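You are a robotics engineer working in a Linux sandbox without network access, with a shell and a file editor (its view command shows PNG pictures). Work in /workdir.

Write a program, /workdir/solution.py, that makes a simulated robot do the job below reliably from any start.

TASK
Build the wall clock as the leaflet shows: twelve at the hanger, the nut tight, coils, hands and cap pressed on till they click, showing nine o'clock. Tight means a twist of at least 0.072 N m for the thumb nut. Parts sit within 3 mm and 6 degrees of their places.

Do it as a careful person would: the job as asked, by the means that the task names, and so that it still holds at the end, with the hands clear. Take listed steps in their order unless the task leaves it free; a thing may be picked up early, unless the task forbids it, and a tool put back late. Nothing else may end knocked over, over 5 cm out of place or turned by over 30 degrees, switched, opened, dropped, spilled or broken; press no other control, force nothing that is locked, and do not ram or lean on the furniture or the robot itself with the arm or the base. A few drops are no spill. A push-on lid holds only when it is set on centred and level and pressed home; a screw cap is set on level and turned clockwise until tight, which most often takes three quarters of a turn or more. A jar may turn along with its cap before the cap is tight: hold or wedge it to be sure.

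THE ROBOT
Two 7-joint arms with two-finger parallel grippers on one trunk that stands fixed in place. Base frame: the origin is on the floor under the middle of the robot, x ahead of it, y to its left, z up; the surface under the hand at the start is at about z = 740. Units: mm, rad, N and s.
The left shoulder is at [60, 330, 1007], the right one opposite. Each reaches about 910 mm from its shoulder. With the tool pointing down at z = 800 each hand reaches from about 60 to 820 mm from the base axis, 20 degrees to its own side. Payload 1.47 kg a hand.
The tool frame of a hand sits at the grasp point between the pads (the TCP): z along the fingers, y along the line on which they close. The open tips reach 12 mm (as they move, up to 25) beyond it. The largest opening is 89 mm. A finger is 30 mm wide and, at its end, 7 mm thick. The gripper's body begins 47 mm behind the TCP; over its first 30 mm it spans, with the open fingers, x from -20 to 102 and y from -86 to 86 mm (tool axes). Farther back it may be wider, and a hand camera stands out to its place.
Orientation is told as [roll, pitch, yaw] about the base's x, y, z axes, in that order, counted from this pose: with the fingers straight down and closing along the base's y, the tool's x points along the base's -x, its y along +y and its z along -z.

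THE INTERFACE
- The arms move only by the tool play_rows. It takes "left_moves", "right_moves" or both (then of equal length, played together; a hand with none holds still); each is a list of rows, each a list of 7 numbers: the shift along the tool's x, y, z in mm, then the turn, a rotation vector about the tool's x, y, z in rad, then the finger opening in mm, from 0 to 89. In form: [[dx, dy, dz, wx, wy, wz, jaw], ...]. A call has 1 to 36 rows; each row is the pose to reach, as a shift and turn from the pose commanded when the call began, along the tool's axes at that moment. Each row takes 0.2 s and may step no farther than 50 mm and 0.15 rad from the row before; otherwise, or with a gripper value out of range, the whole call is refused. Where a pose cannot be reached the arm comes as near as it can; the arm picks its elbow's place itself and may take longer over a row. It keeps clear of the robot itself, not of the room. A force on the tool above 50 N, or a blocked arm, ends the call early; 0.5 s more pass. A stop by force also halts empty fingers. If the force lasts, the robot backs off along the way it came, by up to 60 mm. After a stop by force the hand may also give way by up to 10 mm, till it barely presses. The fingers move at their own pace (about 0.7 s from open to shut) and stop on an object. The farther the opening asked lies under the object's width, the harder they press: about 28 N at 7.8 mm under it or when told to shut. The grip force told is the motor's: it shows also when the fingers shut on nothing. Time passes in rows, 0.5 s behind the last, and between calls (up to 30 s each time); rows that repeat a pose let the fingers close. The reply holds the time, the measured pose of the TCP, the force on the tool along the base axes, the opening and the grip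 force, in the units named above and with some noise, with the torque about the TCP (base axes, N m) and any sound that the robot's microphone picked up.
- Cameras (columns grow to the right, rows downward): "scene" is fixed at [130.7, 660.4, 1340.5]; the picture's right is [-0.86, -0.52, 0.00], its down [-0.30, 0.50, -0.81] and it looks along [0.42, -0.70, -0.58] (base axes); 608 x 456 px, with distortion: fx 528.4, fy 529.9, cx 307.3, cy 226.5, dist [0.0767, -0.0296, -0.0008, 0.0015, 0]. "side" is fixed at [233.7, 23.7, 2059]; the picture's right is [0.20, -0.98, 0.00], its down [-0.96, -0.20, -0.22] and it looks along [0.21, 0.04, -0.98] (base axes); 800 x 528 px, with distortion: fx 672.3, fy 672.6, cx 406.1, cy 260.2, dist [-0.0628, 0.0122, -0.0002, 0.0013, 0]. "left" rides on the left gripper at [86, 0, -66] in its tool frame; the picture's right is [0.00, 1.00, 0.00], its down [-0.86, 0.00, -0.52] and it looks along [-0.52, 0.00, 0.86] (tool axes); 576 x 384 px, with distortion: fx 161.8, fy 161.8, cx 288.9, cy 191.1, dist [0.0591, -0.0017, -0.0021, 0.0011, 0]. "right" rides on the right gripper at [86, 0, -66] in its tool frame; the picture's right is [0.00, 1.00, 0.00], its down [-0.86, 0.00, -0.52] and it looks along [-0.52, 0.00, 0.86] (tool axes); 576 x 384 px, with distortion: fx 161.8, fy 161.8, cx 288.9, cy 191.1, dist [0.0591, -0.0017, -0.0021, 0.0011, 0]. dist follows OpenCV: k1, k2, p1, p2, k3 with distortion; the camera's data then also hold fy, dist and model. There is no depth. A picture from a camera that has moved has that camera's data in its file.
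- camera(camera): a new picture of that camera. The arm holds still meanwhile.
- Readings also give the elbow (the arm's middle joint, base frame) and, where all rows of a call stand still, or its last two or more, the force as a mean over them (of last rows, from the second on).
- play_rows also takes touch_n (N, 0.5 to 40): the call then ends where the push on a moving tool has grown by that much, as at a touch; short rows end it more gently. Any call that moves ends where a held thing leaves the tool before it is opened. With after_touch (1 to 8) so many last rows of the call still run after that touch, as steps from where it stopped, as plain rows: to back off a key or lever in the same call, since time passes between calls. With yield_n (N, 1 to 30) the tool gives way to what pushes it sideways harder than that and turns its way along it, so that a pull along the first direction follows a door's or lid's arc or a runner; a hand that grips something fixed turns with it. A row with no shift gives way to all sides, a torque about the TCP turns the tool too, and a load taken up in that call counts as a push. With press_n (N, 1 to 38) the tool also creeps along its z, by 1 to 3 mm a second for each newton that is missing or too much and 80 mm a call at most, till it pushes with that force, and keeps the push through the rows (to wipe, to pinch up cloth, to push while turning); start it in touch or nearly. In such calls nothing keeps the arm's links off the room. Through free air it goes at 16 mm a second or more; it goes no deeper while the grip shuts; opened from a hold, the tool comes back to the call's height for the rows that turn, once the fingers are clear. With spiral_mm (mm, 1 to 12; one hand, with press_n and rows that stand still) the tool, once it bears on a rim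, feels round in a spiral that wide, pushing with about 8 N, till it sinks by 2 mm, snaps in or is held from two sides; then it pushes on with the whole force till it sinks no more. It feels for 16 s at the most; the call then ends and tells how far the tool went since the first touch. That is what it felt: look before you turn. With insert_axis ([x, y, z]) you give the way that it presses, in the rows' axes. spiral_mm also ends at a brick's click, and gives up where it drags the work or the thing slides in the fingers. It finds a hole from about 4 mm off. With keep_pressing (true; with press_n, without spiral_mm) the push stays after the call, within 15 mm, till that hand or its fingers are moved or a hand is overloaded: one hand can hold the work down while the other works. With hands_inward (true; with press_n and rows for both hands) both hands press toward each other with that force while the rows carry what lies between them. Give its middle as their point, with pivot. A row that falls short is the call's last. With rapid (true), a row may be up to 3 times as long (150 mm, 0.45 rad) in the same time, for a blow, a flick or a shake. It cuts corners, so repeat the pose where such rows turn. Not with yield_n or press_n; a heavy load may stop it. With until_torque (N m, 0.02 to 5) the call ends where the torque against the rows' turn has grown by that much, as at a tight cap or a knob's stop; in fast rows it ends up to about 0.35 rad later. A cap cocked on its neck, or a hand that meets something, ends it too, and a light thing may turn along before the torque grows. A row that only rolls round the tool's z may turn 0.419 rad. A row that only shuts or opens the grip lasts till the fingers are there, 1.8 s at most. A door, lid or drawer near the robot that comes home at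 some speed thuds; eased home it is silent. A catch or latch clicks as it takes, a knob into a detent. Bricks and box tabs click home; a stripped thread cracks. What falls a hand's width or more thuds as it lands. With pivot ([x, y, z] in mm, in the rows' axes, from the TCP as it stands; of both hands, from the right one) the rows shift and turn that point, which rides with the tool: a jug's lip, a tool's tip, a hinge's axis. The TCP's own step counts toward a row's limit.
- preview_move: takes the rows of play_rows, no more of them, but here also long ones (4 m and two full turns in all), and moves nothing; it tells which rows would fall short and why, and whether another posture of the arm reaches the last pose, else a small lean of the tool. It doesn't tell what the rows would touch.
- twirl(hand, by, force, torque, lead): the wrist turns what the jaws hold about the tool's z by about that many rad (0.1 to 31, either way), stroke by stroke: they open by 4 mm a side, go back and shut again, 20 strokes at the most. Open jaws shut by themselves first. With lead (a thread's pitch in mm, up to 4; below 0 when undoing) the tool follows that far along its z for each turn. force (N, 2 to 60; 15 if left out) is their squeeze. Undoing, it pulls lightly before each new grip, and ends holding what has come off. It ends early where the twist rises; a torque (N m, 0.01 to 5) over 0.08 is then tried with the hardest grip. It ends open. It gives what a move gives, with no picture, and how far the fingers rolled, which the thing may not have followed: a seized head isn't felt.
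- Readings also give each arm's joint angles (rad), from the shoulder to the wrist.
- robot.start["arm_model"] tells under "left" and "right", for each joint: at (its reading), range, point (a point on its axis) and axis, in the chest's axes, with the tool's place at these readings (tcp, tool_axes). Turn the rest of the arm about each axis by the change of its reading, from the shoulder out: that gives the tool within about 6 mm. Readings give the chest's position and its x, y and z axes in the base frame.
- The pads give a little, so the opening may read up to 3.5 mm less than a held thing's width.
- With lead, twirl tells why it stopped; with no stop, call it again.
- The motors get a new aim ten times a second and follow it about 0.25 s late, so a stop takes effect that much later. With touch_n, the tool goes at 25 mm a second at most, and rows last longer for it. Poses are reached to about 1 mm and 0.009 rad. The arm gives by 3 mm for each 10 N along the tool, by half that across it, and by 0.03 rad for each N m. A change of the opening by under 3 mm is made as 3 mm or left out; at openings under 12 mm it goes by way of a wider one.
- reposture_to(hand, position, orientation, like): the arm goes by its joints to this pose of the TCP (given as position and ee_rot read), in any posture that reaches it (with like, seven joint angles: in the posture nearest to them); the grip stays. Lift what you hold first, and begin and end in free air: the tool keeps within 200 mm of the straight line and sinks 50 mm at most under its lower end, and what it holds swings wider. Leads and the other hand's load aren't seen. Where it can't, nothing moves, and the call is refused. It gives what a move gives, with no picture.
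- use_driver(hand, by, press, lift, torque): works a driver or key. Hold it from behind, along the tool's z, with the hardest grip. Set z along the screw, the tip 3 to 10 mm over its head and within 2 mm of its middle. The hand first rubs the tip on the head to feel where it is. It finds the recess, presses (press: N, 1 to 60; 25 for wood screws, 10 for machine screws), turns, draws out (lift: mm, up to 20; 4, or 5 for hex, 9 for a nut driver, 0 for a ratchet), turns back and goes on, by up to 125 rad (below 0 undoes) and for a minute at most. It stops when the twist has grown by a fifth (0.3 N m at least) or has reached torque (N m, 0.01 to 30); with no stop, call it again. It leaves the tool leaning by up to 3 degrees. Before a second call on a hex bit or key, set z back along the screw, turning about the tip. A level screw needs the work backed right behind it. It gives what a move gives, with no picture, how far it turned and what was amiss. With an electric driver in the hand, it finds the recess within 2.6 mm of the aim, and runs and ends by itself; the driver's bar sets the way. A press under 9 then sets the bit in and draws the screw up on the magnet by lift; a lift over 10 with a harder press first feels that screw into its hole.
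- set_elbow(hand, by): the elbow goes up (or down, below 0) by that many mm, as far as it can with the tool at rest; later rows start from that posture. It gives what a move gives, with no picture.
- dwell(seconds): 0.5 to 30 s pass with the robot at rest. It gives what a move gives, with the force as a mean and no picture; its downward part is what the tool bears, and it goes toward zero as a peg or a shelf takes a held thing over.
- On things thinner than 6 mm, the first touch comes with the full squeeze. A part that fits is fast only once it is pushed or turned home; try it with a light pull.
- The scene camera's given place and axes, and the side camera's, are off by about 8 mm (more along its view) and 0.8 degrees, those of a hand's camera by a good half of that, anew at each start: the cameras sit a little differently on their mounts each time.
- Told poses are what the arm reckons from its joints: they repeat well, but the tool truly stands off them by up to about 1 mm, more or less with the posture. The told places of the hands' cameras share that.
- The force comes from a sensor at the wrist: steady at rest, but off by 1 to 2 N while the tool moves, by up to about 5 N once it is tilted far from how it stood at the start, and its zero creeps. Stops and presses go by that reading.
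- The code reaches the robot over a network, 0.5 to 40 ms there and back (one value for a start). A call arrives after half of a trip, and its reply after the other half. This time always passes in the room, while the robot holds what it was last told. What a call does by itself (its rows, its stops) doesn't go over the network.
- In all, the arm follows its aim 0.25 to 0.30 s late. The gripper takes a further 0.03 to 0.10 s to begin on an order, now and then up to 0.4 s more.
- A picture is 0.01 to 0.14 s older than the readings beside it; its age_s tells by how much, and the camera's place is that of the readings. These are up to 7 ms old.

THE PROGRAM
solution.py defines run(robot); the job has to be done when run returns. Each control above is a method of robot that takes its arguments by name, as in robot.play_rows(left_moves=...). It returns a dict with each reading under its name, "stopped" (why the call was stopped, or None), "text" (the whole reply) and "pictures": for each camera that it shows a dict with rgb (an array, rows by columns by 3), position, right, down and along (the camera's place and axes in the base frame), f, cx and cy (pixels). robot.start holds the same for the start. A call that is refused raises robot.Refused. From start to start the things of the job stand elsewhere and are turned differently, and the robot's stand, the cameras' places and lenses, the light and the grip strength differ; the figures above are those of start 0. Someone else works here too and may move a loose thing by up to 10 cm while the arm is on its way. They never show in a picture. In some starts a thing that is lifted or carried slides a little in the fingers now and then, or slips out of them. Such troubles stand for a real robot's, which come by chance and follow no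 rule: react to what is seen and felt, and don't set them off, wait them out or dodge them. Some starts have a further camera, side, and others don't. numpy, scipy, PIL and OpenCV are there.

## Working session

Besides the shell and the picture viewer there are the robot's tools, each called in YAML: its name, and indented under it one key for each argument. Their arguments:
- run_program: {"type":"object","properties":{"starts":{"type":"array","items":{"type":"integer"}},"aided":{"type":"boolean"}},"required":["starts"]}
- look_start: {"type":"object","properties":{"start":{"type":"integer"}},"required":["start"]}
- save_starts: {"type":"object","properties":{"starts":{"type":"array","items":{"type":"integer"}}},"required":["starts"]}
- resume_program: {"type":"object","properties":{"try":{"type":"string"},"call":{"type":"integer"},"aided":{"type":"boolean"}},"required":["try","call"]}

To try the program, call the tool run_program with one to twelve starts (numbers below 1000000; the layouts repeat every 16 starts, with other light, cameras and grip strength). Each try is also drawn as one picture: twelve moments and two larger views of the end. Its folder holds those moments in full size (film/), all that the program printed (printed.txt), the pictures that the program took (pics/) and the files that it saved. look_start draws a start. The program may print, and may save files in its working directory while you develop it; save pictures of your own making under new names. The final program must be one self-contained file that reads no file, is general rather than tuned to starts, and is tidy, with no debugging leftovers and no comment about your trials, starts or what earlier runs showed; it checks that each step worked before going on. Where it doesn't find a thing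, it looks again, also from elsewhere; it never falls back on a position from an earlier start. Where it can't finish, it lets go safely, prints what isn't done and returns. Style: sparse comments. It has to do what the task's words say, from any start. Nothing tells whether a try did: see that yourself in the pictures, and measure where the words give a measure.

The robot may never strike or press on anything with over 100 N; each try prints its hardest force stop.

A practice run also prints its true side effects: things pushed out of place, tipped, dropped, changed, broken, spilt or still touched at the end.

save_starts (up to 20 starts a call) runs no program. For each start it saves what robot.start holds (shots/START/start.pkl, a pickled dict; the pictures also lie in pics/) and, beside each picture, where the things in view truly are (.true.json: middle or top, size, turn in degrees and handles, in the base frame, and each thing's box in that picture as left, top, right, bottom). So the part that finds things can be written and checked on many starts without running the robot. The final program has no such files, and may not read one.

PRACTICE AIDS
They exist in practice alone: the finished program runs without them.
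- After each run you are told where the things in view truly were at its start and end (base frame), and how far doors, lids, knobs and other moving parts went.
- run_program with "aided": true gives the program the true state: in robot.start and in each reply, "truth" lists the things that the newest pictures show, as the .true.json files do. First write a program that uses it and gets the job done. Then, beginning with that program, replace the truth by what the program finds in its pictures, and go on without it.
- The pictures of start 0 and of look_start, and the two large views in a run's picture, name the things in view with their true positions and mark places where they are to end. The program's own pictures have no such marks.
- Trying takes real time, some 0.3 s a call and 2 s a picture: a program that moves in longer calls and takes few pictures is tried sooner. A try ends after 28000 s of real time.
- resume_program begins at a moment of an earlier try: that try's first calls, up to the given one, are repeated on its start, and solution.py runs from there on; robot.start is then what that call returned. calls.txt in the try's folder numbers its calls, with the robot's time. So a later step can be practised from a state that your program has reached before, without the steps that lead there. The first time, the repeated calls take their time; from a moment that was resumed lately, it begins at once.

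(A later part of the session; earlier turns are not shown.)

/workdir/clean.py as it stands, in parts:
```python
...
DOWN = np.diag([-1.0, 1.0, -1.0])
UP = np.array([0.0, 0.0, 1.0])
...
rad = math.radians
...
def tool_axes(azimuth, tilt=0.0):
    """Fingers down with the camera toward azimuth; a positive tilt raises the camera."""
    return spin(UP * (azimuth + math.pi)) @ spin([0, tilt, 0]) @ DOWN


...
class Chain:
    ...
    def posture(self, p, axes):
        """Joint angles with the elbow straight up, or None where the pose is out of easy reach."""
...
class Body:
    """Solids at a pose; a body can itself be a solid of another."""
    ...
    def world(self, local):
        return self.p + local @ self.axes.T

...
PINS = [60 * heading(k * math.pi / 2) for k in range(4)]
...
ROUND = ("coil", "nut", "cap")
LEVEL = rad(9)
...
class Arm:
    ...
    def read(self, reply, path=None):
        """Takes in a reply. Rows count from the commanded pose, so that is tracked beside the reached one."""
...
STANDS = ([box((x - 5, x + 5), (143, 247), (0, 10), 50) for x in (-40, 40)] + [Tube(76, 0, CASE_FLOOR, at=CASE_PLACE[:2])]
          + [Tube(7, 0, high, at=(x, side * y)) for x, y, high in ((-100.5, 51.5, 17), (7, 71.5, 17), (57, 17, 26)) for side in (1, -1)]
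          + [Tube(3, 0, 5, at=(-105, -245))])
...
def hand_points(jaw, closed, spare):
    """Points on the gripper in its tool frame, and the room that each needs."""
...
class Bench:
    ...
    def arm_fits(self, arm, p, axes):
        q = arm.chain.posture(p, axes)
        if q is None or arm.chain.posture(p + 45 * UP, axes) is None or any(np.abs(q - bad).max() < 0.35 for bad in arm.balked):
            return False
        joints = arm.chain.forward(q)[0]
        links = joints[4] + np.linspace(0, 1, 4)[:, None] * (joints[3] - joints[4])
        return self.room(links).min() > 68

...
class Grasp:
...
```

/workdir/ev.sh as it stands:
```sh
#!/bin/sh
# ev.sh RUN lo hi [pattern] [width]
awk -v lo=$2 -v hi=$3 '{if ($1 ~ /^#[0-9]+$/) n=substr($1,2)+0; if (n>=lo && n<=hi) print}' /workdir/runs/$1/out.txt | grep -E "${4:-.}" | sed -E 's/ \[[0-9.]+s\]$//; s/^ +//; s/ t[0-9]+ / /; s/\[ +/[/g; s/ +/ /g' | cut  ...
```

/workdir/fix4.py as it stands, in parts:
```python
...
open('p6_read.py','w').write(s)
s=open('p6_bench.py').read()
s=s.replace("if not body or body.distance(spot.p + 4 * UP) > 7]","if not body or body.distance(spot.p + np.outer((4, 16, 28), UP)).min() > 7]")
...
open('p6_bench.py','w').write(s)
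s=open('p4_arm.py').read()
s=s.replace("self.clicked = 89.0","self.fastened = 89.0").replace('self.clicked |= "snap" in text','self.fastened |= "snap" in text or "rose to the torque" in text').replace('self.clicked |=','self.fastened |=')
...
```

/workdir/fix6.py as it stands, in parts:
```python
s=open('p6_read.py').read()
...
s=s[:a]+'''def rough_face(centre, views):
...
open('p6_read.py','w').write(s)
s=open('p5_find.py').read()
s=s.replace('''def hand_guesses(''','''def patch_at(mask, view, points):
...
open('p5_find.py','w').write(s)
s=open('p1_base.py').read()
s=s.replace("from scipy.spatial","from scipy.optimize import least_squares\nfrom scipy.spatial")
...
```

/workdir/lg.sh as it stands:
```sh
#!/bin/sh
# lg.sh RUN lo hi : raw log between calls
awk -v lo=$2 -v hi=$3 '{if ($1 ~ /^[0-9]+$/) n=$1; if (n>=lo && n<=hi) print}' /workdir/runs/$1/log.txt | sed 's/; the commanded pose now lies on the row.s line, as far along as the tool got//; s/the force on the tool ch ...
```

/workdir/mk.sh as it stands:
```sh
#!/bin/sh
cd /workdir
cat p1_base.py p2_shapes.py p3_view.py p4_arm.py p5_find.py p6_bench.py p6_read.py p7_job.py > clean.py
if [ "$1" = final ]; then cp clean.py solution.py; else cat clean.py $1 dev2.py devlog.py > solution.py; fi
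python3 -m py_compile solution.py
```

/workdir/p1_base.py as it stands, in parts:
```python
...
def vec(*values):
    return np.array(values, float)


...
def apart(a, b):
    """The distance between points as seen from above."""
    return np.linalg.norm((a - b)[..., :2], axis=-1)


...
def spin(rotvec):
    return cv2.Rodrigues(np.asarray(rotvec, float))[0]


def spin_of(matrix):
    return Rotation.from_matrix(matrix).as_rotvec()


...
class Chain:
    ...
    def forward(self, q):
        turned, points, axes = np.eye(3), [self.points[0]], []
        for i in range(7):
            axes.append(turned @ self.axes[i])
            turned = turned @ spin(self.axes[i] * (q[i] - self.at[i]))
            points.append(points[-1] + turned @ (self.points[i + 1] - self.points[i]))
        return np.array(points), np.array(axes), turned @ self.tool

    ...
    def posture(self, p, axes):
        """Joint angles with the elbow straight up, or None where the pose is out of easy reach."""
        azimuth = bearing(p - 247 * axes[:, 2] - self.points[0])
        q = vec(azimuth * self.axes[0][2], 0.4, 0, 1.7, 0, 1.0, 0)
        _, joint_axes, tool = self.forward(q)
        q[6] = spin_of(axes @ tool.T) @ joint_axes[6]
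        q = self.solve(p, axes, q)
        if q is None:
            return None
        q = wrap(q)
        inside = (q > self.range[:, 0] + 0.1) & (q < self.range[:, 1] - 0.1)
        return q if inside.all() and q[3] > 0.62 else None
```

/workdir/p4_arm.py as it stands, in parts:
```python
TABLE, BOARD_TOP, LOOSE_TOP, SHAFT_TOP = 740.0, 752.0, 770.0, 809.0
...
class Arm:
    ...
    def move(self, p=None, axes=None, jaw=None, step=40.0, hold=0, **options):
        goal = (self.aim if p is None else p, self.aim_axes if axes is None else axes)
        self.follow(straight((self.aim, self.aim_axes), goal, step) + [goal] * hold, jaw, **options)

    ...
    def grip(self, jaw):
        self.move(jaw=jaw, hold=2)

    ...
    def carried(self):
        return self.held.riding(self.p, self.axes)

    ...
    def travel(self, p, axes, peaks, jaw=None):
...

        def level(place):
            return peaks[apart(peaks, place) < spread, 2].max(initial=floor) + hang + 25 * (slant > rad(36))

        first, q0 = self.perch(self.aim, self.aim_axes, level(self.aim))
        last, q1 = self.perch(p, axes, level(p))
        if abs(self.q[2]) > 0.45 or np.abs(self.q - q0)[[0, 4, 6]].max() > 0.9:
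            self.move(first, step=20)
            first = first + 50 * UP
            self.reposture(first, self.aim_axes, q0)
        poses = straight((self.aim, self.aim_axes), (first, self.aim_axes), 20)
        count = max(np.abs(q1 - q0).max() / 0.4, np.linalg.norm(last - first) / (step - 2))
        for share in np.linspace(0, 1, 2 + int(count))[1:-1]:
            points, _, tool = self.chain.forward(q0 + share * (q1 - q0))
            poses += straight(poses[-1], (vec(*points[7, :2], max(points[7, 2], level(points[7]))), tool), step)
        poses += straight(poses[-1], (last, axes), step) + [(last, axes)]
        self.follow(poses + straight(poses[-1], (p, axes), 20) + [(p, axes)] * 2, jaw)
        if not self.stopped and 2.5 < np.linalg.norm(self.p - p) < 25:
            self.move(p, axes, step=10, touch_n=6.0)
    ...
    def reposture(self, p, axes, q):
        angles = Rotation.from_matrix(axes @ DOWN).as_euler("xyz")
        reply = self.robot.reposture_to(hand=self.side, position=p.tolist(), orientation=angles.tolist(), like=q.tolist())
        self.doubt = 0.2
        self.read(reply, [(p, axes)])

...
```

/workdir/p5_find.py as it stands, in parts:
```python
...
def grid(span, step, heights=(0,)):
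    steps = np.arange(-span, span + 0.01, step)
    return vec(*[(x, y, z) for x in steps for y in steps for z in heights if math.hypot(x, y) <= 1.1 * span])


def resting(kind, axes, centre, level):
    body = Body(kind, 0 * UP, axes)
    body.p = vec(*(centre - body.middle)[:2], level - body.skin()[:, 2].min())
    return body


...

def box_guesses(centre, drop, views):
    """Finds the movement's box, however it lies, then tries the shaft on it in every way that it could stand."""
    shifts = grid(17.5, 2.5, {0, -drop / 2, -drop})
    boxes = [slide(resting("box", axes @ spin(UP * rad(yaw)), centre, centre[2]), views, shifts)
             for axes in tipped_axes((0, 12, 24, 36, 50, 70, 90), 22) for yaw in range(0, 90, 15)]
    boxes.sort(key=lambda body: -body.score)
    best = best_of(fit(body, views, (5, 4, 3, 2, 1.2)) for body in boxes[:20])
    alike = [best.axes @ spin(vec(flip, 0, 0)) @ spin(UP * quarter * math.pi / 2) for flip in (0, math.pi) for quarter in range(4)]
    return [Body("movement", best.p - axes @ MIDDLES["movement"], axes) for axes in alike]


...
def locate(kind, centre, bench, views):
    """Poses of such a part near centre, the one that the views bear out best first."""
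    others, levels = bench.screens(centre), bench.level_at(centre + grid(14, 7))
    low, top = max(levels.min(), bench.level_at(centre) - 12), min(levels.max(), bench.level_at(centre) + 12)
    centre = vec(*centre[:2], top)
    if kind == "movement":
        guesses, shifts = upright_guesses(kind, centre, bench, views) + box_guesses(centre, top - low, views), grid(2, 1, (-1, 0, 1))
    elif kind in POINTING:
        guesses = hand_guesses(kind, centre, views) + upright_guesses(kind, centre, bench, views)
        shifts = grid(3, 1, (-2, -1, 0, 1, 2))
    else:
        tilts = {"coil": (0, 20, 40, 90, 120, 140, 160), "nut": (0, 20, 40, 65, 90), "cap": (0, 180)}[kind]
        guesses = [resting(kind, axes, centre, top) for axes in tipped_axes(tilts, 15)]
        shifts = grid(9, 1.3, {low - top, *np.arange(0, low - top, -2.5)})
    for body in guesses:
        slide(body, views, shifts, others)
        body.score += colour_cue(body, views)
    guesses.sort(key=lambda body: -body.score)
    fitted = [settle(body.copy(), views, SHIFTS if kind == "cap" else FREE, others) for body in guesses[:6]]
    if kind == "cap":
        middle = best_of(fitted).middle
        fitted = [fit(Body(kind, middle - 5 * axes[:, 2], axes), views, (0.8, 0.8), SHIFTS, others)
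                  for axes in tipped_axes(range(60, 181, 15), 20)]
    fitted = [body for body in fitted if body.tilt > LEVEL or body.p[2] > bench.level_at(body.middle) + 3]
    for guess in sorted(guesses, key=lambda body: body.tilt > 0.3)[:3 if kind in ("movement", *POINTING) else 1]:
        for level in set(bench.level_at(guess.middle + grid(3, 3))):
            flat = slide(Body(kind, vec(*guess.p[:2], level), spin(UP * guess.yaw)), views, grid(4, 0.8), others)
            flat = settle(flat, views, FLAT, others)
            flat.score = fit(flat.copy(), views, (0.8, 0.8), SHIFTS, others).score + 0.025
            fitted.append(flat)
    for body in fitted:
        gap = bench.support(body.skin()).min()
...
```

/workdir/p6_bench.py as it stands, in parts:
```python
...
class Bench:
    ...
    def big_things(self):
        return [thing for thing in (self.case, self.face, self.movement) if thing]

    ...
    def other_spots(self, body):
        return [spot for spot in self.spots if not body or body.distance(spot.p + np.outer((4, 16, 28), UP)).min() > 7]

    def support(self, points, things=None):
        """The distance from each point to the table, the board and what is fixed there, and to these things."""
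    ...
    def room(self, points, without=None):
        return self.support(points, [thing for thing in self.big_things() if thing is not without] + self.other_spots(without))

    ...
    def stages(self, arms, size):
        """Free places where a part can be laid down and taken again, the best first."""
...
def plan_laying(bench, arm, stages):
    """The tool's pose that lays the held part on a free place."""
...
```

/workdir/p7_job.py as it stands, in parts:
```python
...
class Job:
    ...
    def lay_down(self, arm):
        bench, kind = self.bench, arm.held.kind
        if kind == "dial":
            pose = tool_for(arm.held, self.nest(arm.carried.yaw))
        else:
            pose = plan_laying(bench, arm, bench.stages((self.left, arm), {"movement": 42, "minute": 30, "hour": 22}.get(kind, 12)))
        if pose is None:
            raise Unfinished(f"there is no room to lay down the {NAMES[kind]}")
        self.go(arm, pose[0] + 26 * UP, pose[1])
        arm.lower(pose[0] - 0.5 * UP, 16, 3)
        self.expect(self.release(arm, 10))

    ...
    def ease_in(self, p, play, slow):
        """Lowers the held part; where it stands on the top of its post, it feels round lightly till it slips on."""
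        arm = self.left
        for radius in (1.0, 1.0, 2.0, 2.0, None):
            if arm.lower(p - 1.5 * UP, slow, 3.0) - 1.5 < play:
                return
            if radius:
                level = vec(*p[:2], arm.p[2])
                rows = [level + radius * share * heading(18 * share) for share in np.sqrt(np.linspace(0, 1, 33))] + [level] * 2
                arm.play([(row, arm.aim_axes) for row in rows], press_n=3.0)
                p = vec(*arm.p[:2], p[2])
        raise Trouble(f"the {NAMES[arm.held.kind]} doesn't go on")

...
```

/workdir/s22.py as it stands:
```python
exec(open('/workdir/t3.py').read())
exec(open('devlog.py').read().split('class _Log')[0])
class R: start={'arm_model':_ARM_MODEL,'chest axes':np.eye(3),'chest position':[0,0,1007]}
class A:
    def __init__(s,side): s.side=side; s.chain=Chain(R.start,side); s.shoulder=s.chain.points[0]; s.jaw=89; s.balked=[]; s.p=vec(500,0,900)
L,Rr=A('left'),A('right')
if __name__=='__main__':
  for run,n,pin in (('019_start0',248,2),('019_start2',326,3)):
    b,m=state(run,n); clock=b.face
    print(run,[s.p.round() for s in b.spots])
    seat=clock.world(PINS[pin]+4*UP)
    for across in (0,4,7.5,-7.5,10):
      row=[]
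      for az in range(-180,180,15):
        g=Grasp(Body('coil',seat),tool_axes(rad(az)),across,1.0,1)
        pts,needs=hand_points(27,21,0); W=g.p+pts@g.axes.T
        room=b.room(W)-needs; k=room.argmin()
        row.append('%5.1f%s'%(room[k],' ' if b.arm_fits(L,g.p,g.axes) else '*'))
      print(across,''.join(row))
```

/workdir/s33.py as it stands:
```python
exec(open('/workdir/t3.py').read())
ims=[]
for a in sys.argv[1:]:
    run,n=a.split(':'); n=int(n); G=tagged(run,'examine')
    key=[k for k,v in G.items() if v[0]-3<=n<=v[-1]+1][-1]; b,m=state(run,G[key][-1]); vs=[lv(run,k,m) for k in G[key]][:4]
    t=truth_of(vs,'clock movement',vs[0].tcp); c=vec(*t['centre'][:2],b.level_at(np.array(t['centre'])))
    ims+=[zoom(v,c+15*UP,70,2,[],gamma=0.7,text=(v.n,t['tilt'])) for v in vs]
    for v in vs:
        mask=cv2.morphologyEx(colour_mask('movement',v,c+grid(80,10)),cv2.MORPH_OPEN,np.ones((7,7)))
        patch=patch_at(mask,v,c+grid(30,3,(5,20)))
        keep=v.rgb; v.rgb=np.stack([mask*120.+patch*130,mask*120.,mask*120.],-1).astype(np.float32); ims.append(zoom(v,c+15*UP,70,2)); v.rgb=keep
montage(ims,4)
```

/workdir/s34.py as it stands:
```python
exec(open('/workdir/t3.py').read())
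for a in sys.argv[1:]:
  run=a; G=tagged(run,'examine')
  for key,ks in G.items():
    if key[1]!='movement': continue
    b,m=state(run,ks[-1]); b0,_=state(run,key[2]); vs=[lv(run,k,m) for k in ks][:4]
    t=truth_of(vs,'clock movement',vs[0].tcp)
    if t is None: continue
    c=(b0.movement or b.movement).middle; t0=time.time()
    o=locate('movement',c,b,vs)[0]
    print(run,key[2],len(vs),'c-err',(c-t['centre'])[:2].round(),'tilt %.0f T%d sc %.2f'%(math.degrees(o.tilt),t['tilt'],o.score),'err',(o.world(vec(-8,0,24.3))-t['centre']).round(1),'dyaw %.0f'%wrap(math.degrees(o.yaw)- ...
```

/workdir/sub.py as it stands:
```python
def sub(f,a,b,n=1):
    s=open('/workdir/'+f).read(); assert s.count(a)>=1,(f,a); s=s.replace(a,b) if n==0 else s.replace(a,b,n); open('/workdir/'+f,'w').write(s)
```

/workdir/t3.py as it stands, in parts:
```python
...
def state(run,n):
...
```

```bash
cd /workdir && for f in runs/019*/log.txt runs/02*/log.txt; do grep -q twirl $f || continue; echo -n "${f:5:11} "; grep -B3 -A0 twirl $f | python3 -c "
import sys,re
out=[]
for l in sys.stdin:
    if 'ease_in off' in l: out.append('off'+re.search(r'\[.*?\]',l)[0].replace('  ',' '))
    if ' twirl ' in l:
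        m=re.search(r'-> \S+ \[(.*?)\] \[(.*?)\] \[(.*?)\] \[.*?\] (\S+) .*rolled: (\S+?)\'.*strokes: (\d+)(.*)',l)
        out.append('z%s F%s w%s r%s s%s %s|'%(m[1].split()[-1],m[3].split()[-1],m[4],m[5][:4],m[6],m[7][13:28]))
print(' '.join(out)[:330])"; done
```

```text
019_start0/ off[ 0.1 -0.  5.4] z809.5 F0.8 w32.5 r12.0 s5 | z807.6 F0.0 w33.3 r12.0 s5 | z805.6 F0.1 w32.0 r12.0 s5 | z805.4 F0.4 w32.8 r1.97 s3 the twist at th|
019_start1/ off[ 0.2 -0.3 5.2] z810.4 F0.2 w33.2 r12.0 s5 | z809.2 F0.0 w31.9 r12.0 s5 | z806.9 F-0.1 w32.5 r12.0 s5 | z807.1 F-0.3 w32.5 r1.48 s3 the twist at th|
019_start2/ off[ 0.6 -0.3 5.3] z810.0 F-0.8 w33.7 r12.0 s5 | z808.8 F-0.6 w33.1 r12.0 s5 | z806.5 F-0.5 w32.4 r12.0 s5 | z805.7 F-0.6 w32.8 r1.99 s3 the twist at th|
020_start3/ off[ 0.2 -0.1 5.1] z809.8 F-0.3 w33.3 r12.0 s5 | z808.3 F-0.7 w32.6 r12.0 s5 | z807.5 F-0.2 w32.3 r12.0 s5 | z807.2 F-0.4 w32.3 r1.46 s3 the twist at th|
020_start4/ off[-0.1 0.  5. ] z810.2 F-0.2 w33.2 r12.0 s5 | z809.6 F-0.3 w32.1 r12.0 s5 | z808.7 F-0.2 w32.1 r12.0 s5 | z807.8 F-0.2 w32.4 r1.88 s3 the twist at th|
020_start5/ off[0.7 0.4 5.8] z809.7 F0.0 w33.1 r12.0 s5 | z808.6 F0.0 w32.4 r12.0 s5 | z807.4 F-0.1 w32.4 r12.0 s5 | z807.8 F-0.1 w32.4 r1.99 s3 the twist at th|
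020_start6/ off[-0.2 -0.1 5.5] z809.8 F0.0 w32.9 r12.0 s5 | z809.2 F0.0 w34.0 r12.0 s5 | z808.1 F0.0 w32.9 r12.0 s5 | z808.1 F-0.1 w32.9 r1.53 s3 the twist at th|
020_start7/ off[-0.2 -0.1 5.5] z811.5 F-0.2 w33.5 r12.0 s5 | z810.5 F-0.3 w32.8 r12.0 s5 | z809.7 F-0.4 w32.8 r12.0 s5 | z809.4 F-0.2 w32.8 r1.93 s3 the twist at th|
023_start10 off[-0.1 -0.  5.3] z810.4 F0.7 w32.0 r12.0 s5 | z808.7 F1.1 w32.0 r12.0 s5 | z807.9 F0.5 w33.2 r12.0 s5 | z807.6 F0.7 w32.4 r1.97 s3 the twist at th|
023_start11 off[-0.  0.3 5.7] z810.2 F-0.7 w32.8 r12.0 s5 | z807.9 F-0.5 w32.4 r12.0 s5 | z805.8 F-0.5 w32.0 r12.0 s5 | z806.2 F-0.7 w32.0 r1.48 s3 the twist at th|
023_start12 off[ 0.7 -0.1 4.9] z809.8 F-0.1 w33.2 r12.0 s5 | z808.8 F-0.2 w32.4 r12.0 s5 | z808.1 F0.3 w32.4 r12.0 s5 | z807.1 F0.0 w32.8 r1.90 s3 the twist at th|
023_start13 off[0.3 0.1 5.7] z809.6 F0.1 w32.4 r12.0 s5 | z809.1 F-0.1 w33.6 r12.0 s5 | z806.8 F-0.3 w33.6 r12.0 s5 | z806.4 F-0.3 w32.7 r1.86 s3 the twist at th|
023_start8/ off[-0.  0.4 4.7] z809.6 F0.4 w33.5 r12.0 s5 | z808.2 F0.4 w33.5 r12.0 s5 | z808.0 F0.4 w33.5 r12.0 s5 | z807.5 F0.6 w33.5 r1.97 s3 the twist at th|
023_start9/ off[0.2 0.3 5.2] z810.4 F-0.3 w33.7 r12.0 s5 | z807.8 F-0.3 w32.7 r12.0 s5 | z806.3 F0.1 w32.7 r12.0 s5 | z806.1 F-0.3 w33.3 r1.53 s3 the twist at th|
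024_start12 off[ 0.6 -0.1 5.6] z810.4 F-0.1 w32.8 r12.0 s5 | z809.9 F0.2 w32.8 r12.0 s5 | z809.4 F-0.3 w32.8 r12.0 s5 | z808.4 F0.0 w33.6 r2.02 s3 the twist at th|
024_start15 off[-0.1 -0.2 5.7] z810.3 F0.0 w33.5 r12.0 s5 | z808.9 F-0.1 w33.5 r12.0 s5 | z808.4 F-0.3 w32.5 r12.0 s5 | z807.9 F-0.2 w33.5 r1.86 s3 the twist at th|
025_start14 off[0. 0. 4.5] z811.1 F0.2 w32.4 r12.0 s5 | z810.4 F0.2 w32.0 r12.0 s5 | z813.5 F0.8 w4.8 r9.59 s4 the grip shut o| z814.6 F0.2 w12.8 r12.0 s5 | z815.5 F0.2 w12.8 r12.0 s5 | z816.8 F-0.1 w12.8 r12.0 s5 |
025_start18 off[-0.1 -0.1 4. ] z811.0 F0.1 w32.8 r12.0 s5 | z810.0 F0.0 w32.5 r12.0 s5 | z808.1 F0.6 w32.5 r12.0 s5 | z808.5 F0.4 w32.8 r1.50 s3 the twist at th|
```

```bash
cd /workdir && ./lg.sh 025_start14 695 700 230; ./lg.sh 025_start14 723 728 230; ./ev.sh 025_start17 70 135 '' 560 | sed -E 's/board p.* \/ movement/ movement/' | head -20; python3 s33.py 025_start17:105
```

```text
695 camera left ('seize', 'nut', 692)
   >>>   fit1 nut shift [-0.  -0.2  0. ] tool [-0.2 -0.  -0. ] sc 0.56
696 left=(11, [0.06, -0.02, 23.95, 0.0, 0.0, 0.0, 33.6]) touch_n=4.0 -> 1930.5 [605.3, 146.3, 806.3] [0.002, 0.0, -1.569] [0.3, -0.8, 0.5] [0.15, 0.08, 0.05] 33.6 0.0 []
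697 left=(3, [0.0, 0.0, 0.0, 0.0, 0.0, 0.0, 0.0]) -> 1932.1 [605.4, 146.3, 806.3] [0.002, 0.0, -1.569] [0.5, -0.7, 0.5] [0.13, 0.1, 0.05] 21.6 28.2 []
   >>> seize left width 21.6 [0.1s]
698 left=(3, [0.0, 0.01, -20.0, 0.0, 0.0, 0.0, 0.0]) -> 1933.2 [605.8, 146.5, 826.2] [0.002, 0.002, -1.569] [0.7, -0.9, -3.3] [0.18, 0.15, 0.04] 21.6 28.3 []
   >>> plan_laying [542.8  10.1 778. ] z_axis [ 0.94 -0.04 -0.34] -> nut p[558.5   9.4 764.8] yaw -92.5 tilt 110 sc 0.00 | err [ -43.8 -130.7  -40.6] T1 [0.0s]
699 left=(32, [-136.1, -62.77, 22.05, -0.97, 0.93, 1.39, 0.0]) -> 1940.1 [543.3, 10.3, 804.4] [0.004, 1.23, 3.1] [0.8, -1.4, 0.3] [0.11, 0.11, 0.23] 0.0 22.4 ['heard: thud', 'stopped in row 32 (left hand): the held thing left the 
700 left=(3, [0.0, 0.0, 0.0, 0.0, 0.0, 0.0, 0.0]) -> 1941.3 [543.2, 10.2, 804.4] [0.002, 1.23, 3.098] [0.8, -1.1, 0.2] [0.09, 0.09, 0.19] 0.0 22.6 []
723 camera left ('seize', 'nut', 720)
   >>>   fit1 nut shift [ 0.2 -0.1  0. ] tool [-0.1  0.2  0. ] sc 0.62
724 left=(11, [-0.08, -0.04, 24.0, 0.0, 0.0, 0.0, 33.6]) touch_n=4.0 -> 2028.6 [578.8, 13.5, 805.7] [0.002, 0.0, -1.572] [0.4, -0.8, 0.4] [0.15, 0.11, 0.04] 33.6 0.2 []
725 left=(3, [0.0, 0.0, 0.0, 0.0, 0.0, 0.0, 0.0]) -> 2030.0 [578.9, 13.6, 805.9] [0.002, 0.0, -1.572] [0.7, -0.5, 0.7] [0.12, 0.11, 0.05] 22.0 28.2 []
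   >>> seize left width 22.0 [0.1s]
726 left=(3, [-0.0, 0.01, -20.0, 0.0, 0.0, 0.0, 0.0]) -> 2031.1 [578.4, 13.9, 825.6] [0.0, 0.002, -1.572] [0.4, -0.7, -3.5] [0.16, 0.12, 0.04] 22.0 28.0 []
   >>> plan_laying [539.8 252.3 777.8] z_axis [ 0.3  -0.89 -0.34] -> nut p[544.8 237.6 764.8] yaw -161.0 tilt 110 sc 0.00 | err [-33.  226.  -40.6] T0 [0.0s]
727 left=(31, [227.87, -40.98, -61.34, -1.58, 0.1, 2.31, 0.0]) -> 2037.9 [537.5, 241.3, 886.9] [0.341, 1.157, 2.21] [0.7, -1.1, -3.1] [0.25, 0.11, -0.02] 22.0 27.0 []
728 left=(9, [-79.47, -16.37, 22.44, 0.05, 0.04, 0.12, 0.0]) -> 2040.3 [541.2, 251.7, 806.1] [0.004, 1.234, 1.901] [0.8, -1.6, 3.2] [0.09, 0.08, -0.03] 0.0 23.0 ['stopped in row 8 (left hand): the held thing left the tool; the com
#73 fit1 movement shift [-0.5 0.6 0. ] tool [-0.7 -0.3 0. ] sc 0.40
#75 seize left width 7.6
#77 TESTDROP movement [609. 92. 804.]
Once more, as the movement slipped in the fingers
#92 overview  movement p[611.1 92. 752. ] yaw 0.0 tilt 0 sc 0.00 | err [-1.9 3. -23.7] T0 dyaw -2.0
#92 recover done
#100 confirm case 0.39
#100 sight_case case p[557.4 140.7 752. ] yaw -0.0 tilt 0 sc 0.39 | err [-0.6 0.7 0. ] T0
#108 locate movement p[605.2 81.1 789.9] yaw -87.7 tilt 177 sc 0.28 | err [-1.5 0.1 -34.3] T0 dyaw -89.7
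#114 locate movement p[612.5 89.4 760. ] yaw 2.2 tilt 0 sc 0.20 | err [-0.5 0.1 -15.7] T0 dyaw 0.2
#114 examine movement at [603. 92. 760.] -> None
#124 overview  movement p[610.7 91.1 752. ] yaw 0.0 tilt 0 sc 0.00 | err [-2.3 2.1 -23.7] T0 dyaw -2.0
#132 locate movement p[612.7 89.4 760. ] yaw 2.3 tilt 0 sc 0.22 | err [-0.3 0.1 -15.7] T0 dyaw 0.3
```

View /workdir/v/a.png

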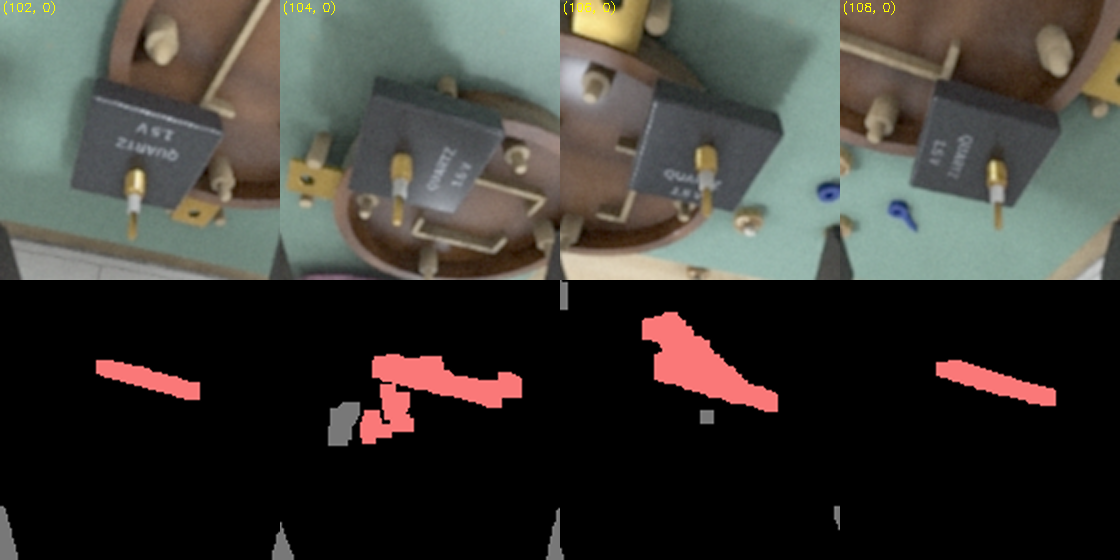

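```bash
cd /workdir && ./ev.sh 025_start19 430 600 'examine|plan_ferry|plan_lay|seize|lower' 150 | cut -d' ' -f1-30 | head -36; echo; ./ev.sh 025_start20 367 480 'examine|plan_ferry|plan_lay|seize|lower' 150 | head -24
```

```text
#451 examine coil at [613. 25. 752.] -> coil p[612.4 25.6 752. ] yaw 7.1 tilt 0 sc 0.56 | err [0.4 -0.4 0.2] T0
#451 plan_ferry left az 90 lean 0 x_up 0.00 pt [0. 0. 22.9] jaw 33
#458 seize left width 21.9
#459 plan_laying [612.8 25.8 778.8] z_axis [0. 0. -1.] -> coil p[612.8 25.6 752. ] yaw -171.5 tilt 0 sc 0.00 | err [0.8 -0.4 -20.8] T0
#464 lower short -0.14 foot [613.1 25.3 751.4] F [0.5 0.3 1.8]
#476 examine coil at [613. 25. 752.] -> coil p[613.1 25.7 752. ] yaw -3.5 tilt 0 sc 0.58 | err [0.1 0.7 0.2] T0
#476 plan_ferry left az 90 lean 0 x_up 0.00 pt [0. 0. 22.9] jaw 33
#480 seize left width 21.9
#481 plan_laying [612.3 25.9 779.3] z_axis [0. 0. -1.] -> coil p[612.8 25.6 752. ] yaw -122.2 tilt 0 sc 0.00 | err [-0.2 -0.4 -19.8] T0
#485 lower short 0.37 foot [613. 25.7 751.9] F [0.7 0.3 1.3]
#495 examine coil at [613. 26. 752.] -> coil p[613.1 25.6 752. ] yaw -2.1 tilt 0 sc 0.56 | err [1.1 -0.4 0.2] T0
#495 plan_ferry left az 90 lean 0 x_up 0.00 pt [0. 0. 22.9] jaw 33
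#502 seize left width 20.4
#503 plan_laying [613.3 25.9 778.6] z_axis [0. 0. -1.] -> coil p[612.8 25.6 752. ] yaw -60.7 tilt 0 sc 0.00 | err [-0.2 -0.4 -20.8] T1
#507 lower short 0.30 foot [612.6 25.2 751.8] F [1. 0. 1.2]
#517 examine coil at [613. 25. 752.] -> coil p[613.2 24.8 752. ] yaw 1.6 tilt 0 sc 0.56 | err [0.2 -0.2 0.2] T0
#517 plan_ferry left az 90 lean 0 x_up 0.00 pt [0. 0. 22.9] jaw 33
#524 seize left width 21.9
#525 plan_laying [612.8 25.6 778.8] z_axis [0. 0. -1.] -> coil p[612.8 25.6 752. ] yaw -57.2 tilt 0 sc 0.00 | err [-0.2 0.6 -20.8] T3
#529 lower short -0.02 foot [612.7 25.6 751.5] F [0.9 -0.4 1.1]
#539 examine coil at [613. 26. 752.] -> coil p[612.8 25.2 752. ] yaw 1.2 tilt 0 sc 0.58 | err [-0.2 0.2 0.2] T0
#539 plan_ferry left az 90 lean 0 x_up 0.00 pt [0. 0. 22.9] jaw 33
#546 seize left width 21.9
#547 plan_laying [612.3 25.3 778.9] z_axis [0. 0. -1.] -> coil p[612.8 25.6 752. ] yaw -57.5 tilt 0 sc 0.00 | err [0.8 -0.4 -20.8] T2
#551 lower short 0.00 foot [612.6 25.3 751.5] F [0.9 -0.1 1. ]
#561 examine coil at [613. 25. 752.] -> coil p[612.6 25.8 752. ] yaw -1.0 tilt 0 sc 0.61 | err [-0.4 -0.2 0.2] T0
#561 plan_ferry left az 90 lean 0 x_up 0.00 pt [0. 0. 22.9] jaw 33
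#568 seize left width 20.4
#569 plan_laying [613.3 25.3 779.2] z_axis [0. 0. -1.] -> coil p[612.8 25.6 752. ] yaw -119.8 tilt 0 sc 0.00 | err [0.8 0.6 -20.8] T1
#573 lower short 0.30 foot [613.4 25.5 751.8] F [0.8 -0.3 1.1]
#587 examine coil at [613. 26. 752.] -> coil p[613.1 25.8 752. ] yaw 3.0 tilt 0 sc 0.59 | err [0.1 -0.2 0.2] T0
#587 plan_ferry left az 90 lean 0 x_up 0.00 pt [0. 0. 22.9] jaw 33
#591 seize left width 21.6
#592 plan_laying [612.8 25.6 779.2] z_axis [0. 0. -1.] -> coil p[612.8 25.6 752. ] yaw -116.0 tilt 0 sc 0.00 | err [-0.2 -0.4 -19.8] T0
#594 lower short -0.14 foot [612.9 25.8 751.4] F [0.5 -0.4 1.3]

#384 examine coil at [499. 10. 752.] -> coil p[497. 12.2 753.4] yaw 1.1 tilt 10 sc 0.56 | err [0.5 0.8 1.5] T0
#384 plan_ferry left az -71 lean 0 x_up 0.00 pt [0. -0. 21.4] jaw 33
#389 seize left width 20.3
#390 plan_laying [495.6 11.6 780.4] z_axis [0.14 -0.1 -0.98] -> coil p[498.5 9.5 755.4] yaw 35.4 tilt 0 sc 0.00 | err [1.5 -0.5 -17.4] T0
#392 lower short 0.73 foot [498.5 9.2 755.6] F [0.9 0.3 0.4]
#405 examine coil at [499. 9. 752.] -> coil p[500.5 7.5 753.2] yaw 11.2 tilt 10 sc 0.57 | err [0.2 -0.3 1.2] T0
#405 plan_ferry left az 171 lean 0 x_up 0.00 pt [-0. 0. 21.4] jaw 33
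#412 seize left width 21.8
#413 plan_laying [495.4 11.7 780.4] z_axis [0.14 -0.1 -0.98] -> coil p[498.5 9.5 755.1] yaw 164.0 tilt 0 sc 0.00 | err [-0.5 1.5 -16.7] T1
#417 lower short 0.35 foot [498.7 10. 754.9] F [-0.1 0. -0.5]
#428 examine coil at [499. 10. 752.] -> coil p[499.1 6.8 753.4] yaw -1.8 tilt 12 sc 0.59 | err [-0.3 -1.6 1.4] T0
#428 plan_ferry left az 68 lean 0 x_up 0.00 pt [0. 0. 21.4] jaw 33
#434 seize left width 20.3
#435 plan_laying [495.9 11.4 780.4] z_axis [0.14 -0.1 -0.98] -> coil p[498.3 9.7 754.6] yaw -105.8 tilt 2 sc 0.00 | err [-1.4 -0.6 -17.2] T0
#437 lower short 0.53 foot [498.3 9.7 754.6] F [0. 0.1 -0.1]
#449 examine coil at [498. 10. 752.] -> coil p[500.7 8.6 753.2] yaw -2.1 tilt 9 sc 0.60 | err [-0.6 0.3 1.3] T0
#449 plan_ferry left az -168 lean 0 x_up 0.00 pt [-0. -0. 21.4] jaw 33
#453 seize left width 20.3
#454 plan_laying [495.6 11.6 780.4] z_axis [0.14 -0.1 -0.98] -> coil p[498.5 9.5 755.4] yaw 129.9 tilt 1 sc 0.00 | err [-1.5 0.5 -16.4] T0
#456 lower short 0.53 foot [499. 9.5 755.4] F [-0.4 0.4 0.3]
#467 examine coil at [499. 9. 752.] -> coil p[498.2 8.7 753.5] yaw 4.4 tilt 9 sc 0.58 | err [-0.5 -0.4 1.6] T0
#467 plan_ferry left az -4 lean 0 x_up 0.00 pt [-0. 0. 21.4] jaw 33
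#471 seize left width 21.4
#472 plan_laying [495.3 11.8 780.4] z_axis [0.14 -0.1 -0.98] -> coil p[498.5 9.5 755. ] yaw -27.6 tilt 1 sc 0.00 | err [-2.5 0.5 -16.8] T0
```

```bash
cd /workdir && ./ev.sh 025_start19 385 452 '' 170 | grep -v "locate\|confirm"| head -30; python3 - <<'E'
exec(open('/workdir/s22.py').read().split("if __name__")[0])
b,m=state('025_start19',451); clock=b.face
print([s.p.round() for s in b.spots], clock.p, [ (s.kind,s.p.round()) for s in clock.solids if isinstance(s,Body)])
for pin in (2,):
    seat=clock.world(PINS[pin]+4*UP)
    for across in (0,4,8.5,-8.5,10):
      row=[]
      for az in range(-180,180,15):
        g=Grasp(Body('coil',seat),tool_axes(rad(az)),across,1.0,1)
        pts,needs=hand_points(27,21,0); W=g.p+pts@g.axes.T
        room=b.room(W)-needs; k=room.argmin()
        row.append('%5.1f%s'%(room[k],' ' if b.arm_fits(L,g.p,g.axes) else '*'))
      print(across,''.join(row))
E
```

```text
#395 examine coil at [613. 26. 752.] -> coil p[612.4 25.8 752. ] yaw -0.8 tilt 0 sc 0.62 | err [-0.6 -0.2 0.2] T0
#395 plan_fitting None
#395 plan_ferry left az 90 lean 0 x_up 0.00 pt [0. 0. 22.9] jaw 33
#400 fit1 coil shift [-0.1 -0.1 0. ] tool [-0.1 -0.1 -0. ] sc 0.46
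#402 seize left width 20.4
#403 plan_laying [613.2 25.4 779. ] z_axis [0. 0. -1.] -> coil p[612.8 25.6 752. ] yaw -119.6 tilt 0 sc 0.00 | err [0.8 -0.4 -19.8] T0
#407 lower short -0.13 foot [613. 25.7 751.4] F [0.1 0.4 1.3]
#417 examine coil at [613. 26. 752.] -> coil p[613.6 25.7 752. ] yaw -1.3 tilt 0 sc 0.61 | err [0.6 0.7 0.2] T0
#417 plan_fitting None
#417 plan_ferry left az 90 lean 0 x_up 0.00 pt [0. 0. 22.9] jaw 33
#422 fit1 coil shift [0.1 0.1 0. ] tool [0.1 0.1 0. ] sc 0.46
#424 seize left width 21.6
#425 plan_laying [612.5 25.7 779.3] z_axis [0. 0. -1.] -> coil p[612.8 25.6 752. ] yaw -120.0 tilt 0 sc 0.00 | err [-0.2 0.6 -20.8] T0
#428 TESTDROP coil [613. 25. 797.]
Once more, as the coil slipped in the fingers
#433 recover done
#441 sight_post pin p[596.9 139.7 776. ] yaw 0.0 tilt 0 sc 0.00 clock face p[656.9 140.1 776. ] yaw 0.4 tilt 0 sc 0.37 | err [0.9 0.1 0.4] T0 dyaw 0.4
#451 examine coil at [613. 25. 752.] -> coil p[612.4 25.6 752. ] yaw 7.1 tilt 0 sc 0.56 | err [0.4 -0.4 0.2] T0
#451 plan_fitting None
#451 plan_ferry left az 90 lean 0 x_up 0.00 pt [0. 0. 22.9] jaw 33
[array([528.,  65., 740.]), array([547., 122., 740.]), array([ 549., -104.,  740.]), array([611., 417., 752.]), array([ 643., -105.,  752.]), array([690.,  56., 752.]), array([697., -19., 752.]), array([718.,  70., 752.]), array([ 724., -131.,  752.]), array([743., 106., 752.]), array([600., 208., 752.]), array([605., 168., 780.]), array([616., 140., 780.]), array([658., 180., 780.]), array([426., -21., 740.]), array([563.,  15., 752.]), array([641., -16., 752.]), array([607., -59., 752.]), array([627., -60., 752.]), array([627., -30., 752.]), array([595.,  65., 752.]), array([614.,  26., 752.]), array([660.,  47., 752.])] [656.88 140.06 776.  ] [('pin', array([60.,  0.,  0.])), ('pin', array([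 0., 60.,  0.])), ('pin', array([-60.,   0.,   0.])), ('pin', array([ -0., -60.,   0.])), ('shaft', array([ -0.,  -0., -16.])), ('coil', array([60.,  0.,  4.])), ('coil', array([ 1., 60.,  4.]))]
0  -4.0  -7.3  -7.6  -7.7  -7.7  -7.7  -7.7  -7.7  -7.7  -7.7  -7.7  -3.9  -4.0  -7.3  -7.6  -7.7  -7.7  -7.7  -7.7  -7.7  -7.7  -7.7  -7.7* -3.9*
4  -4.1  -7.1  -7.7  -7.7  -7.7  -7.7  -7.7  -7.7  -7.7  -7.7  -5.3  -3.9  -4.0  -5.5  -4.9  -7.7  -7.7  -7.7  -7.7  -7.7  -7.7  -7.7  -7.6* -3.7*
8.5  -4.2  -6.9  -7.7  -7.7  -7.7  -7.7  -7.7  -7.7  -7.7  -6.5  -4.0  -4.0  -4.0  -4.0  -3.8  -4.7  -7.7  -7.7  -7.7  -7.7  -7.7  -7.7  -7.7* -3.7*
-8.5  -4.0  -4.0  -3.8  -4.7  -7.7  -7.7  -7.7  -7.7  -7.7  -7.7  -7.7  -3.7  -4.2  -6.9  -7.7  -7.7  -7.7  -7.7  -7.7  -7.7  -7.7  -6.5  -4.0* -4.0*
10  -4.0  -7.3  -7.7  -7.7  -7.7  -7.7  -7.7  -7.7  -7.7  -6.4  -4.0  -3.9  -3.9  -3.8  -4.0  -4.0  -7.1  -7.7  -7.7  -7.7  -7.7  -7.7  -7.7* -3.6*
```

```bash
cd /workdir && python3 - <<'E'
from sub import sub
sub('p7_job.py','''        arm = self.left
        axes, arm.held = arm.aim_axes, None
        for _ in range(6):
            arm.read(self.robot.twirl(hand=arm.side, by=12.0, force=20.0, torque=0.1, lead=0.8))
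            arm.jaw = arm.width
            if arm.fastened:
                break
            arm.move(vec(*seated[:2], max(seated[2], arm.p[2])), axes, step=2)
        self.nut_top = UP if arm.fastened else -UP
''','''        """A nut that only spins and never meets a stop isn't on the thread, so it is upside down."""
        arm = self.left
        axes, arm.held, self.nut_top = arm.aim_axes, None, -UP
        for _ in range(7):
            if "stopped" in arm.read(self.robot.twirl(hand=arm.side, by=9.6, force=20.0, torque=0.1, lead=0.8)):
                self.nut_top = UP
            arm.grip(33)
            if arm.fastened:
                break
            arm.move(seated + 1.2 * UP, axes, step=2)
''')
sub('p1_base.py','''        _, joint_axes, tool = self.forward(q)
        q[6] = spin_of(axes @ tool.T) @ joint_axes[6]
''','''        for joint, line in ((5, 2), (6, 0)):
            _, joint_axes, tool = self.forward(q)
            q[joint] += math.atan2(np.cross(tool[:, line], axes[:, line]) @ joint_axes[joint], tool[:, line] @ axes[:, line])
''')
sub('p1_base.py','''and q[3] > 0.62 else None''','''and q[3] > 0.62 and abs(q[4]) < 2 else None''')
sub('p4_arm.py','''            first = first + 50 * UP
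            self.reposture(first, self.aim_axes, q0)
''','''            with contextlib.suppress(self.robot.Refused):
                self.reposture(first + 50 * UP, self.aim_axes, q0)
            first = self.aim
''')
sub('p5_find.py','''def box_guesses(centre, drop, views):''','''def box_guesses(centre, views):''')
sub('p5_find.py','''    shifts = grid(17.5, 2.5, {0, -drop / 2, -drop})''','''    shifts = grid(17.5, 2.5, range(0, 37, 4))''')
sub('p5_find.py','''resting("box", axes @ spin(UP * rad(yaw)), centre, centre[2])''','''resting("box", axes @ spin(UP * rad(yaw)), centre, TABLE)''')
sub('p5_find.py','box_guesses(centre, top - low, views)','box_guesses(centre, views)')
sub('p5_find.py','''    fitted = [body for body in fitted if body.tilt > LEVEL or''','''    fitted = [body for body in fitted if body.tilt > (1 + (kind in ROUND)) * LEVEL or''')
sub('p7_job.py','''            pose = plan_laying(bench, arm, bench.stages((self.left, arm), {"movement": 42, "minute": 30, "hour": 22}.get(kind, 12)))
''','''            stages = bench.stages((self.left, arm), {"movement": 42, "minute": 30, "hour": 22}.get(kind, 12))
            pose = plan_laying(bench, arm, sorted(stages, key=lambda stage: apart(stage, arm.carried.middle) < 25))
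''')
sub('p6_bench.py','''        return self.support(points, [thing for thing in self.big_things() if thing is not without] + self.other_spots(without))''','''        parts = [spot for spot in self.other_spots(without) if min(spot.unlike.values()) < 2.4]
        return self.support(points, [thing for thing in self.big_things() if thing is not without] + parts)''')
E
python3 s34.py 025_start17 025_start18 025_start14 2>&1 | cut -c1-130 & ./ev.sh 025_start18 150 200 '' 170 | grep -v "confirm\|overview" | head -30; ./ev.sh 025_start18 700 904 'TEST|press|lower|push_home|on_post' 150; wait
```

```text
#150 fit1 movement shift [-0.3 0.1 -0. ] tool [-0.3 -0.1 0. ] sc 0.49
#152 seize left width 7.3
#155 refcheck case [0.1 0.1 0. ] 0.47
#155 fit1 movement shift [-0.3 0.4 0.1] tool [-0.5 -0.1 -0.1] sc 0.32
#155 held_as_seen expected [557.6 91.1 786.4] seen movement p[557.3 91.5 788.1] yaw 2.0 tilt 1 sc 0.32 | err [-0.4 -0.2 1.5] T8 dyaw 2.0
#156 hover [555.3 89.2 801. ]
#157 lower short 11.10 foot [557.6 90.1 769.6] F [-0.4 1.6 -0.3]
#159 lower short 7.80 foot [557.9 90.9 766.3] F [-0.8 0.7 0.9]
#161 lower short 7.90 foot [558. 91.1 766.4] F [-0.9 0.7 0.7]
#163 lower short 6.40 foot [558.2 90.1 764.9] F [-0.3 -1.1 1.2]
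#165 lower short 6.30 foot [558.2 90.5 764.8] F [-0.4 0.8 0.7]
Once more, as the movement doesn't go on
#167 plan_laying [386.1 98. 784.7] z_axis [0. 0. -1.] -> movement p[384.4 96.2 743.7] yaw 10.8 tilt 7 sc 0.00 | err [-172.3 6.7 -59.3] T8 dyaw 11.8
#169 lower short 1.06 foot [384.9 96.8 744.3] F [-0.5 1.2 -0.4]
#171 recover done
#179 sight_case case p[557.7 92.3 752. ] yaw -0.9 tilt 0 sc 0.39 | err [-0.3 0.1 0. ] T0
#189 locate movement p[387. 98.5 740. ] yaw 8.8 tilt 0 sc 0.60 | err [0.1 0.3 0.3] T0 dyaw -0.2
#189 examine movement at [370. 96. 748.] -> movement p[387. 98.5 740. ] yaw 8.8 tilt 0 sc 0.60 | err [0.1 0.3 0.3] T0 dyaw -0.2
#189 plan_fitting az -30 lean 0 x_up 0.00 pt [0. 0. 19.2] jaw 20
#191 fit1 movement shift [0.2 0. 0. ] tool [0.1 -0.1 -0. ] sc 0.41
#193 seize left width 7.6
#195 TESTDROP movement [440. 90. 801.]
Once more, as the movement slipped in the fingers
#715 lower short 12.17 foot [556.9 92.4 807.2] F [-0.6 1.2 0.1]
#717 lower short 2.57 foot [556.9 92.9 797.6] F [-0.2 1.2 1.2]
#717 TESTWEAK
#718 press 22.0 fastened False foot [557. 92.8 797.6] F [0.1 1.1 2.7]
#722 lower short 2.80 foot None F [0. 1.3 0.9]
#725 press 32.0 fastened True foot None F [0.4 -0.7 2.7]
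#726 push_home fastened True
#734 on_post minute p[557.6 92.5 796.6] yaw -0.7 tilt 0 sc 0.49 | err [-0.4 0.3 -0.9] T0 dyaw 0.3 off [-0.8 0.4 0.1]
#821 TESTDROP cap [493. -101. 869.]
#852 lower short 13.39 foot None F [0. 1. 2.7]
#855 lower short 1.59 foot None F [0.1 1.2 0.7]
#875 lower short 11.69 foot None F [0. 0.7 1. ]
#878 lower short 1.39 foot None F [-0.2 1.2 0.6]
#888 lower short 1.39 foot [557.3 92.5 804.3] F [-0.4 1.4 2.9]
#888 TESTWEAK
#889 press 22.0 fastened False foot [557.3 92.5 804.3] F [-0.2 1.3 2.7]
#893 lower short 1.52 foot None F [-0.2 0.8 1. ]
#896 press 32.0 fastened True foot None F [1. 1.5 3.1]
#897 push_home fastened True
#903 on_post cap p[558. 92.5 804.9] yaw -5.7 tilt 0 sc 0.67 | err [-0. 0.5 -0.4] T0 off [-0.4 0.6 0.5]
025_start17 56 4 c-err [-6. -3.] tilt 0 T0 sc 0.55 err [ 0.3 -0.1  0.3] dyaw -0 5.0s
025_start17 100 4 c-err [-2.  3.] tilt 0 T0 sc 0.42 err [-0.6  0.4 -0.6] dyaw 0 5.8s
025_start17 124 4 c-err [-2.  2.] tilt 0 T0 sc 0.44 err [-0.7  0.4 -0.6] dyaw 0 5.8s
025_start17 148 4 c-err [-2.  2.] tilt 0 T0 sc 0.42 err [-0.7  0.4 -0.5] dyaw 0 5.8s
025_start17 180 4 c-err [-3.  2.] tilt 0 T0 sc 0.43 err [-0.7  0.4 -0.4] dyaw -0 5.6s
025_start18 59 4 c-err [-1. -5.] tilt 0 T0 sc 0.52 err [-0.   1.5  0.3] dyaw 0 4.6s
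025_start18 80 4 c-err [327. -11.] tilt 21 T0 sc 0.83 err [341.8   2.2  22.1] dyaw 19 1.6s
025_start18 128 4 c-err [-6. -7.] tilt 7 T7 sc 0.43 err [ 0.1 -0.1 -0.6] dyaw -1 5.8s
025_start18 179 4 c-err [-9. -1.] tilt 0 T0 sc 0.60 err [0.1 0.3 0.3] dyaw -0 4.8s
025_start18 222 4 c-err [-3.  1.] tilt 15 T15 sc 0.52 err [-0.1  0.8 -0.4] dyaw 1 4.8s
025_start18 242 4 c-err [-0.  0.] tilt 0 T0 sc 0.55 err [-0.3  0.3  0.3] dyaw 1 4.6s
025_start18 277 4 c-err [-1.  1.] tilt 0 T0 sc 0.56 err [-0.1  0.2  0.3] dyaw 0 4.8s
025_start14 56 4 c-err [-4. -3.] tilt 0 T0 sc 0.45 err [-0.5 -0.4  0.3] dyaw 0 4.8s
025_start14 112 4 c-err [-2. -3.] tilt 17 T18 sc 0.47 err [-0.1 -0.6 -0.8] dyaw 3 5.7s
025_start14 132 4 c-err [-1. -0.] tilt 0 T0 sc 0.47 err [-1.4 -0.1  0.3] dyaw 0 4.7s
025_start14 164 4 c-err [-7. -1.] tilt 0 T0 sc 0.44 err [-0.6 -0.1  0.3] dyaw -1 5.2s
```

```bash
cd /workdir && python3 - <<'E'
from sub import sub
sub('p7_job.py','''        axes, arm.held, self.nut_top = arm.aim_axes, None, -UP
        for _ in range(7):
            if "stopped" in arm.read(self.robot.twirl(hand=arm.side, by=9.6, force=20.0, torque=0.1, lead=0.8)):
                self.nut_top = UP
''','''        axes, arm.held, told = arm.aim_axes, None, ""
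        for _ in range(7):
            told += arm.read(self.robot.twirl(hand=arm.side, by=9.6, force=20.0, torque=0.1, lead=0.8))
''')
sub('p7_job.py','''            arm.move(seated + 1.2 * UP, axes, step=2)
''','''            arm.move(seated + 1.2 * UP, axes, step=2)
        self.nut_top = UP if "stopped" in told else -UP
''')
E
python3 - <<'E'
exec(open('/workdir/s22.py').read().split("if __name__")[0])
import random
n=ok=0
for _ in range(1500):
    p=vec(random.uniform(350,800),random.uniform(-200,400),random.uniform(770,950)); R=tool_axes(random.uniform(-3.14,3.14),rad(random.choice([0,0,-25,15,30,45,60,70])))
    q=L.chain.posture(p,R); n+=1; ok+=q is not None
print(n,ok)
for z in (767,790,850,893,943): print(z,L.chain.posture(vec(417,-91,z),Rotation.from_euler('xyz',[0.002, 1.047, 2.407]).as_matrix()@DOWN))
E
./mk.sh x2.py
```

```text
1500 983
767 [ 0.97  0.81 -0.    2.4   0.23 -1.11  0.02]
790 [ 0.97  0.72 -0.    2.44  0.23 -1.07  0.01]
850 [ 0.98  0.5  -0.    2.52  0.27 -0.93 -0.04]
893 [ 1.    0.35  0.    2.55  0.31 -0.81 -0.08]
943 [ 1.02  0.17 -0.    2.56  0.4  -0.67 -0.17]
```

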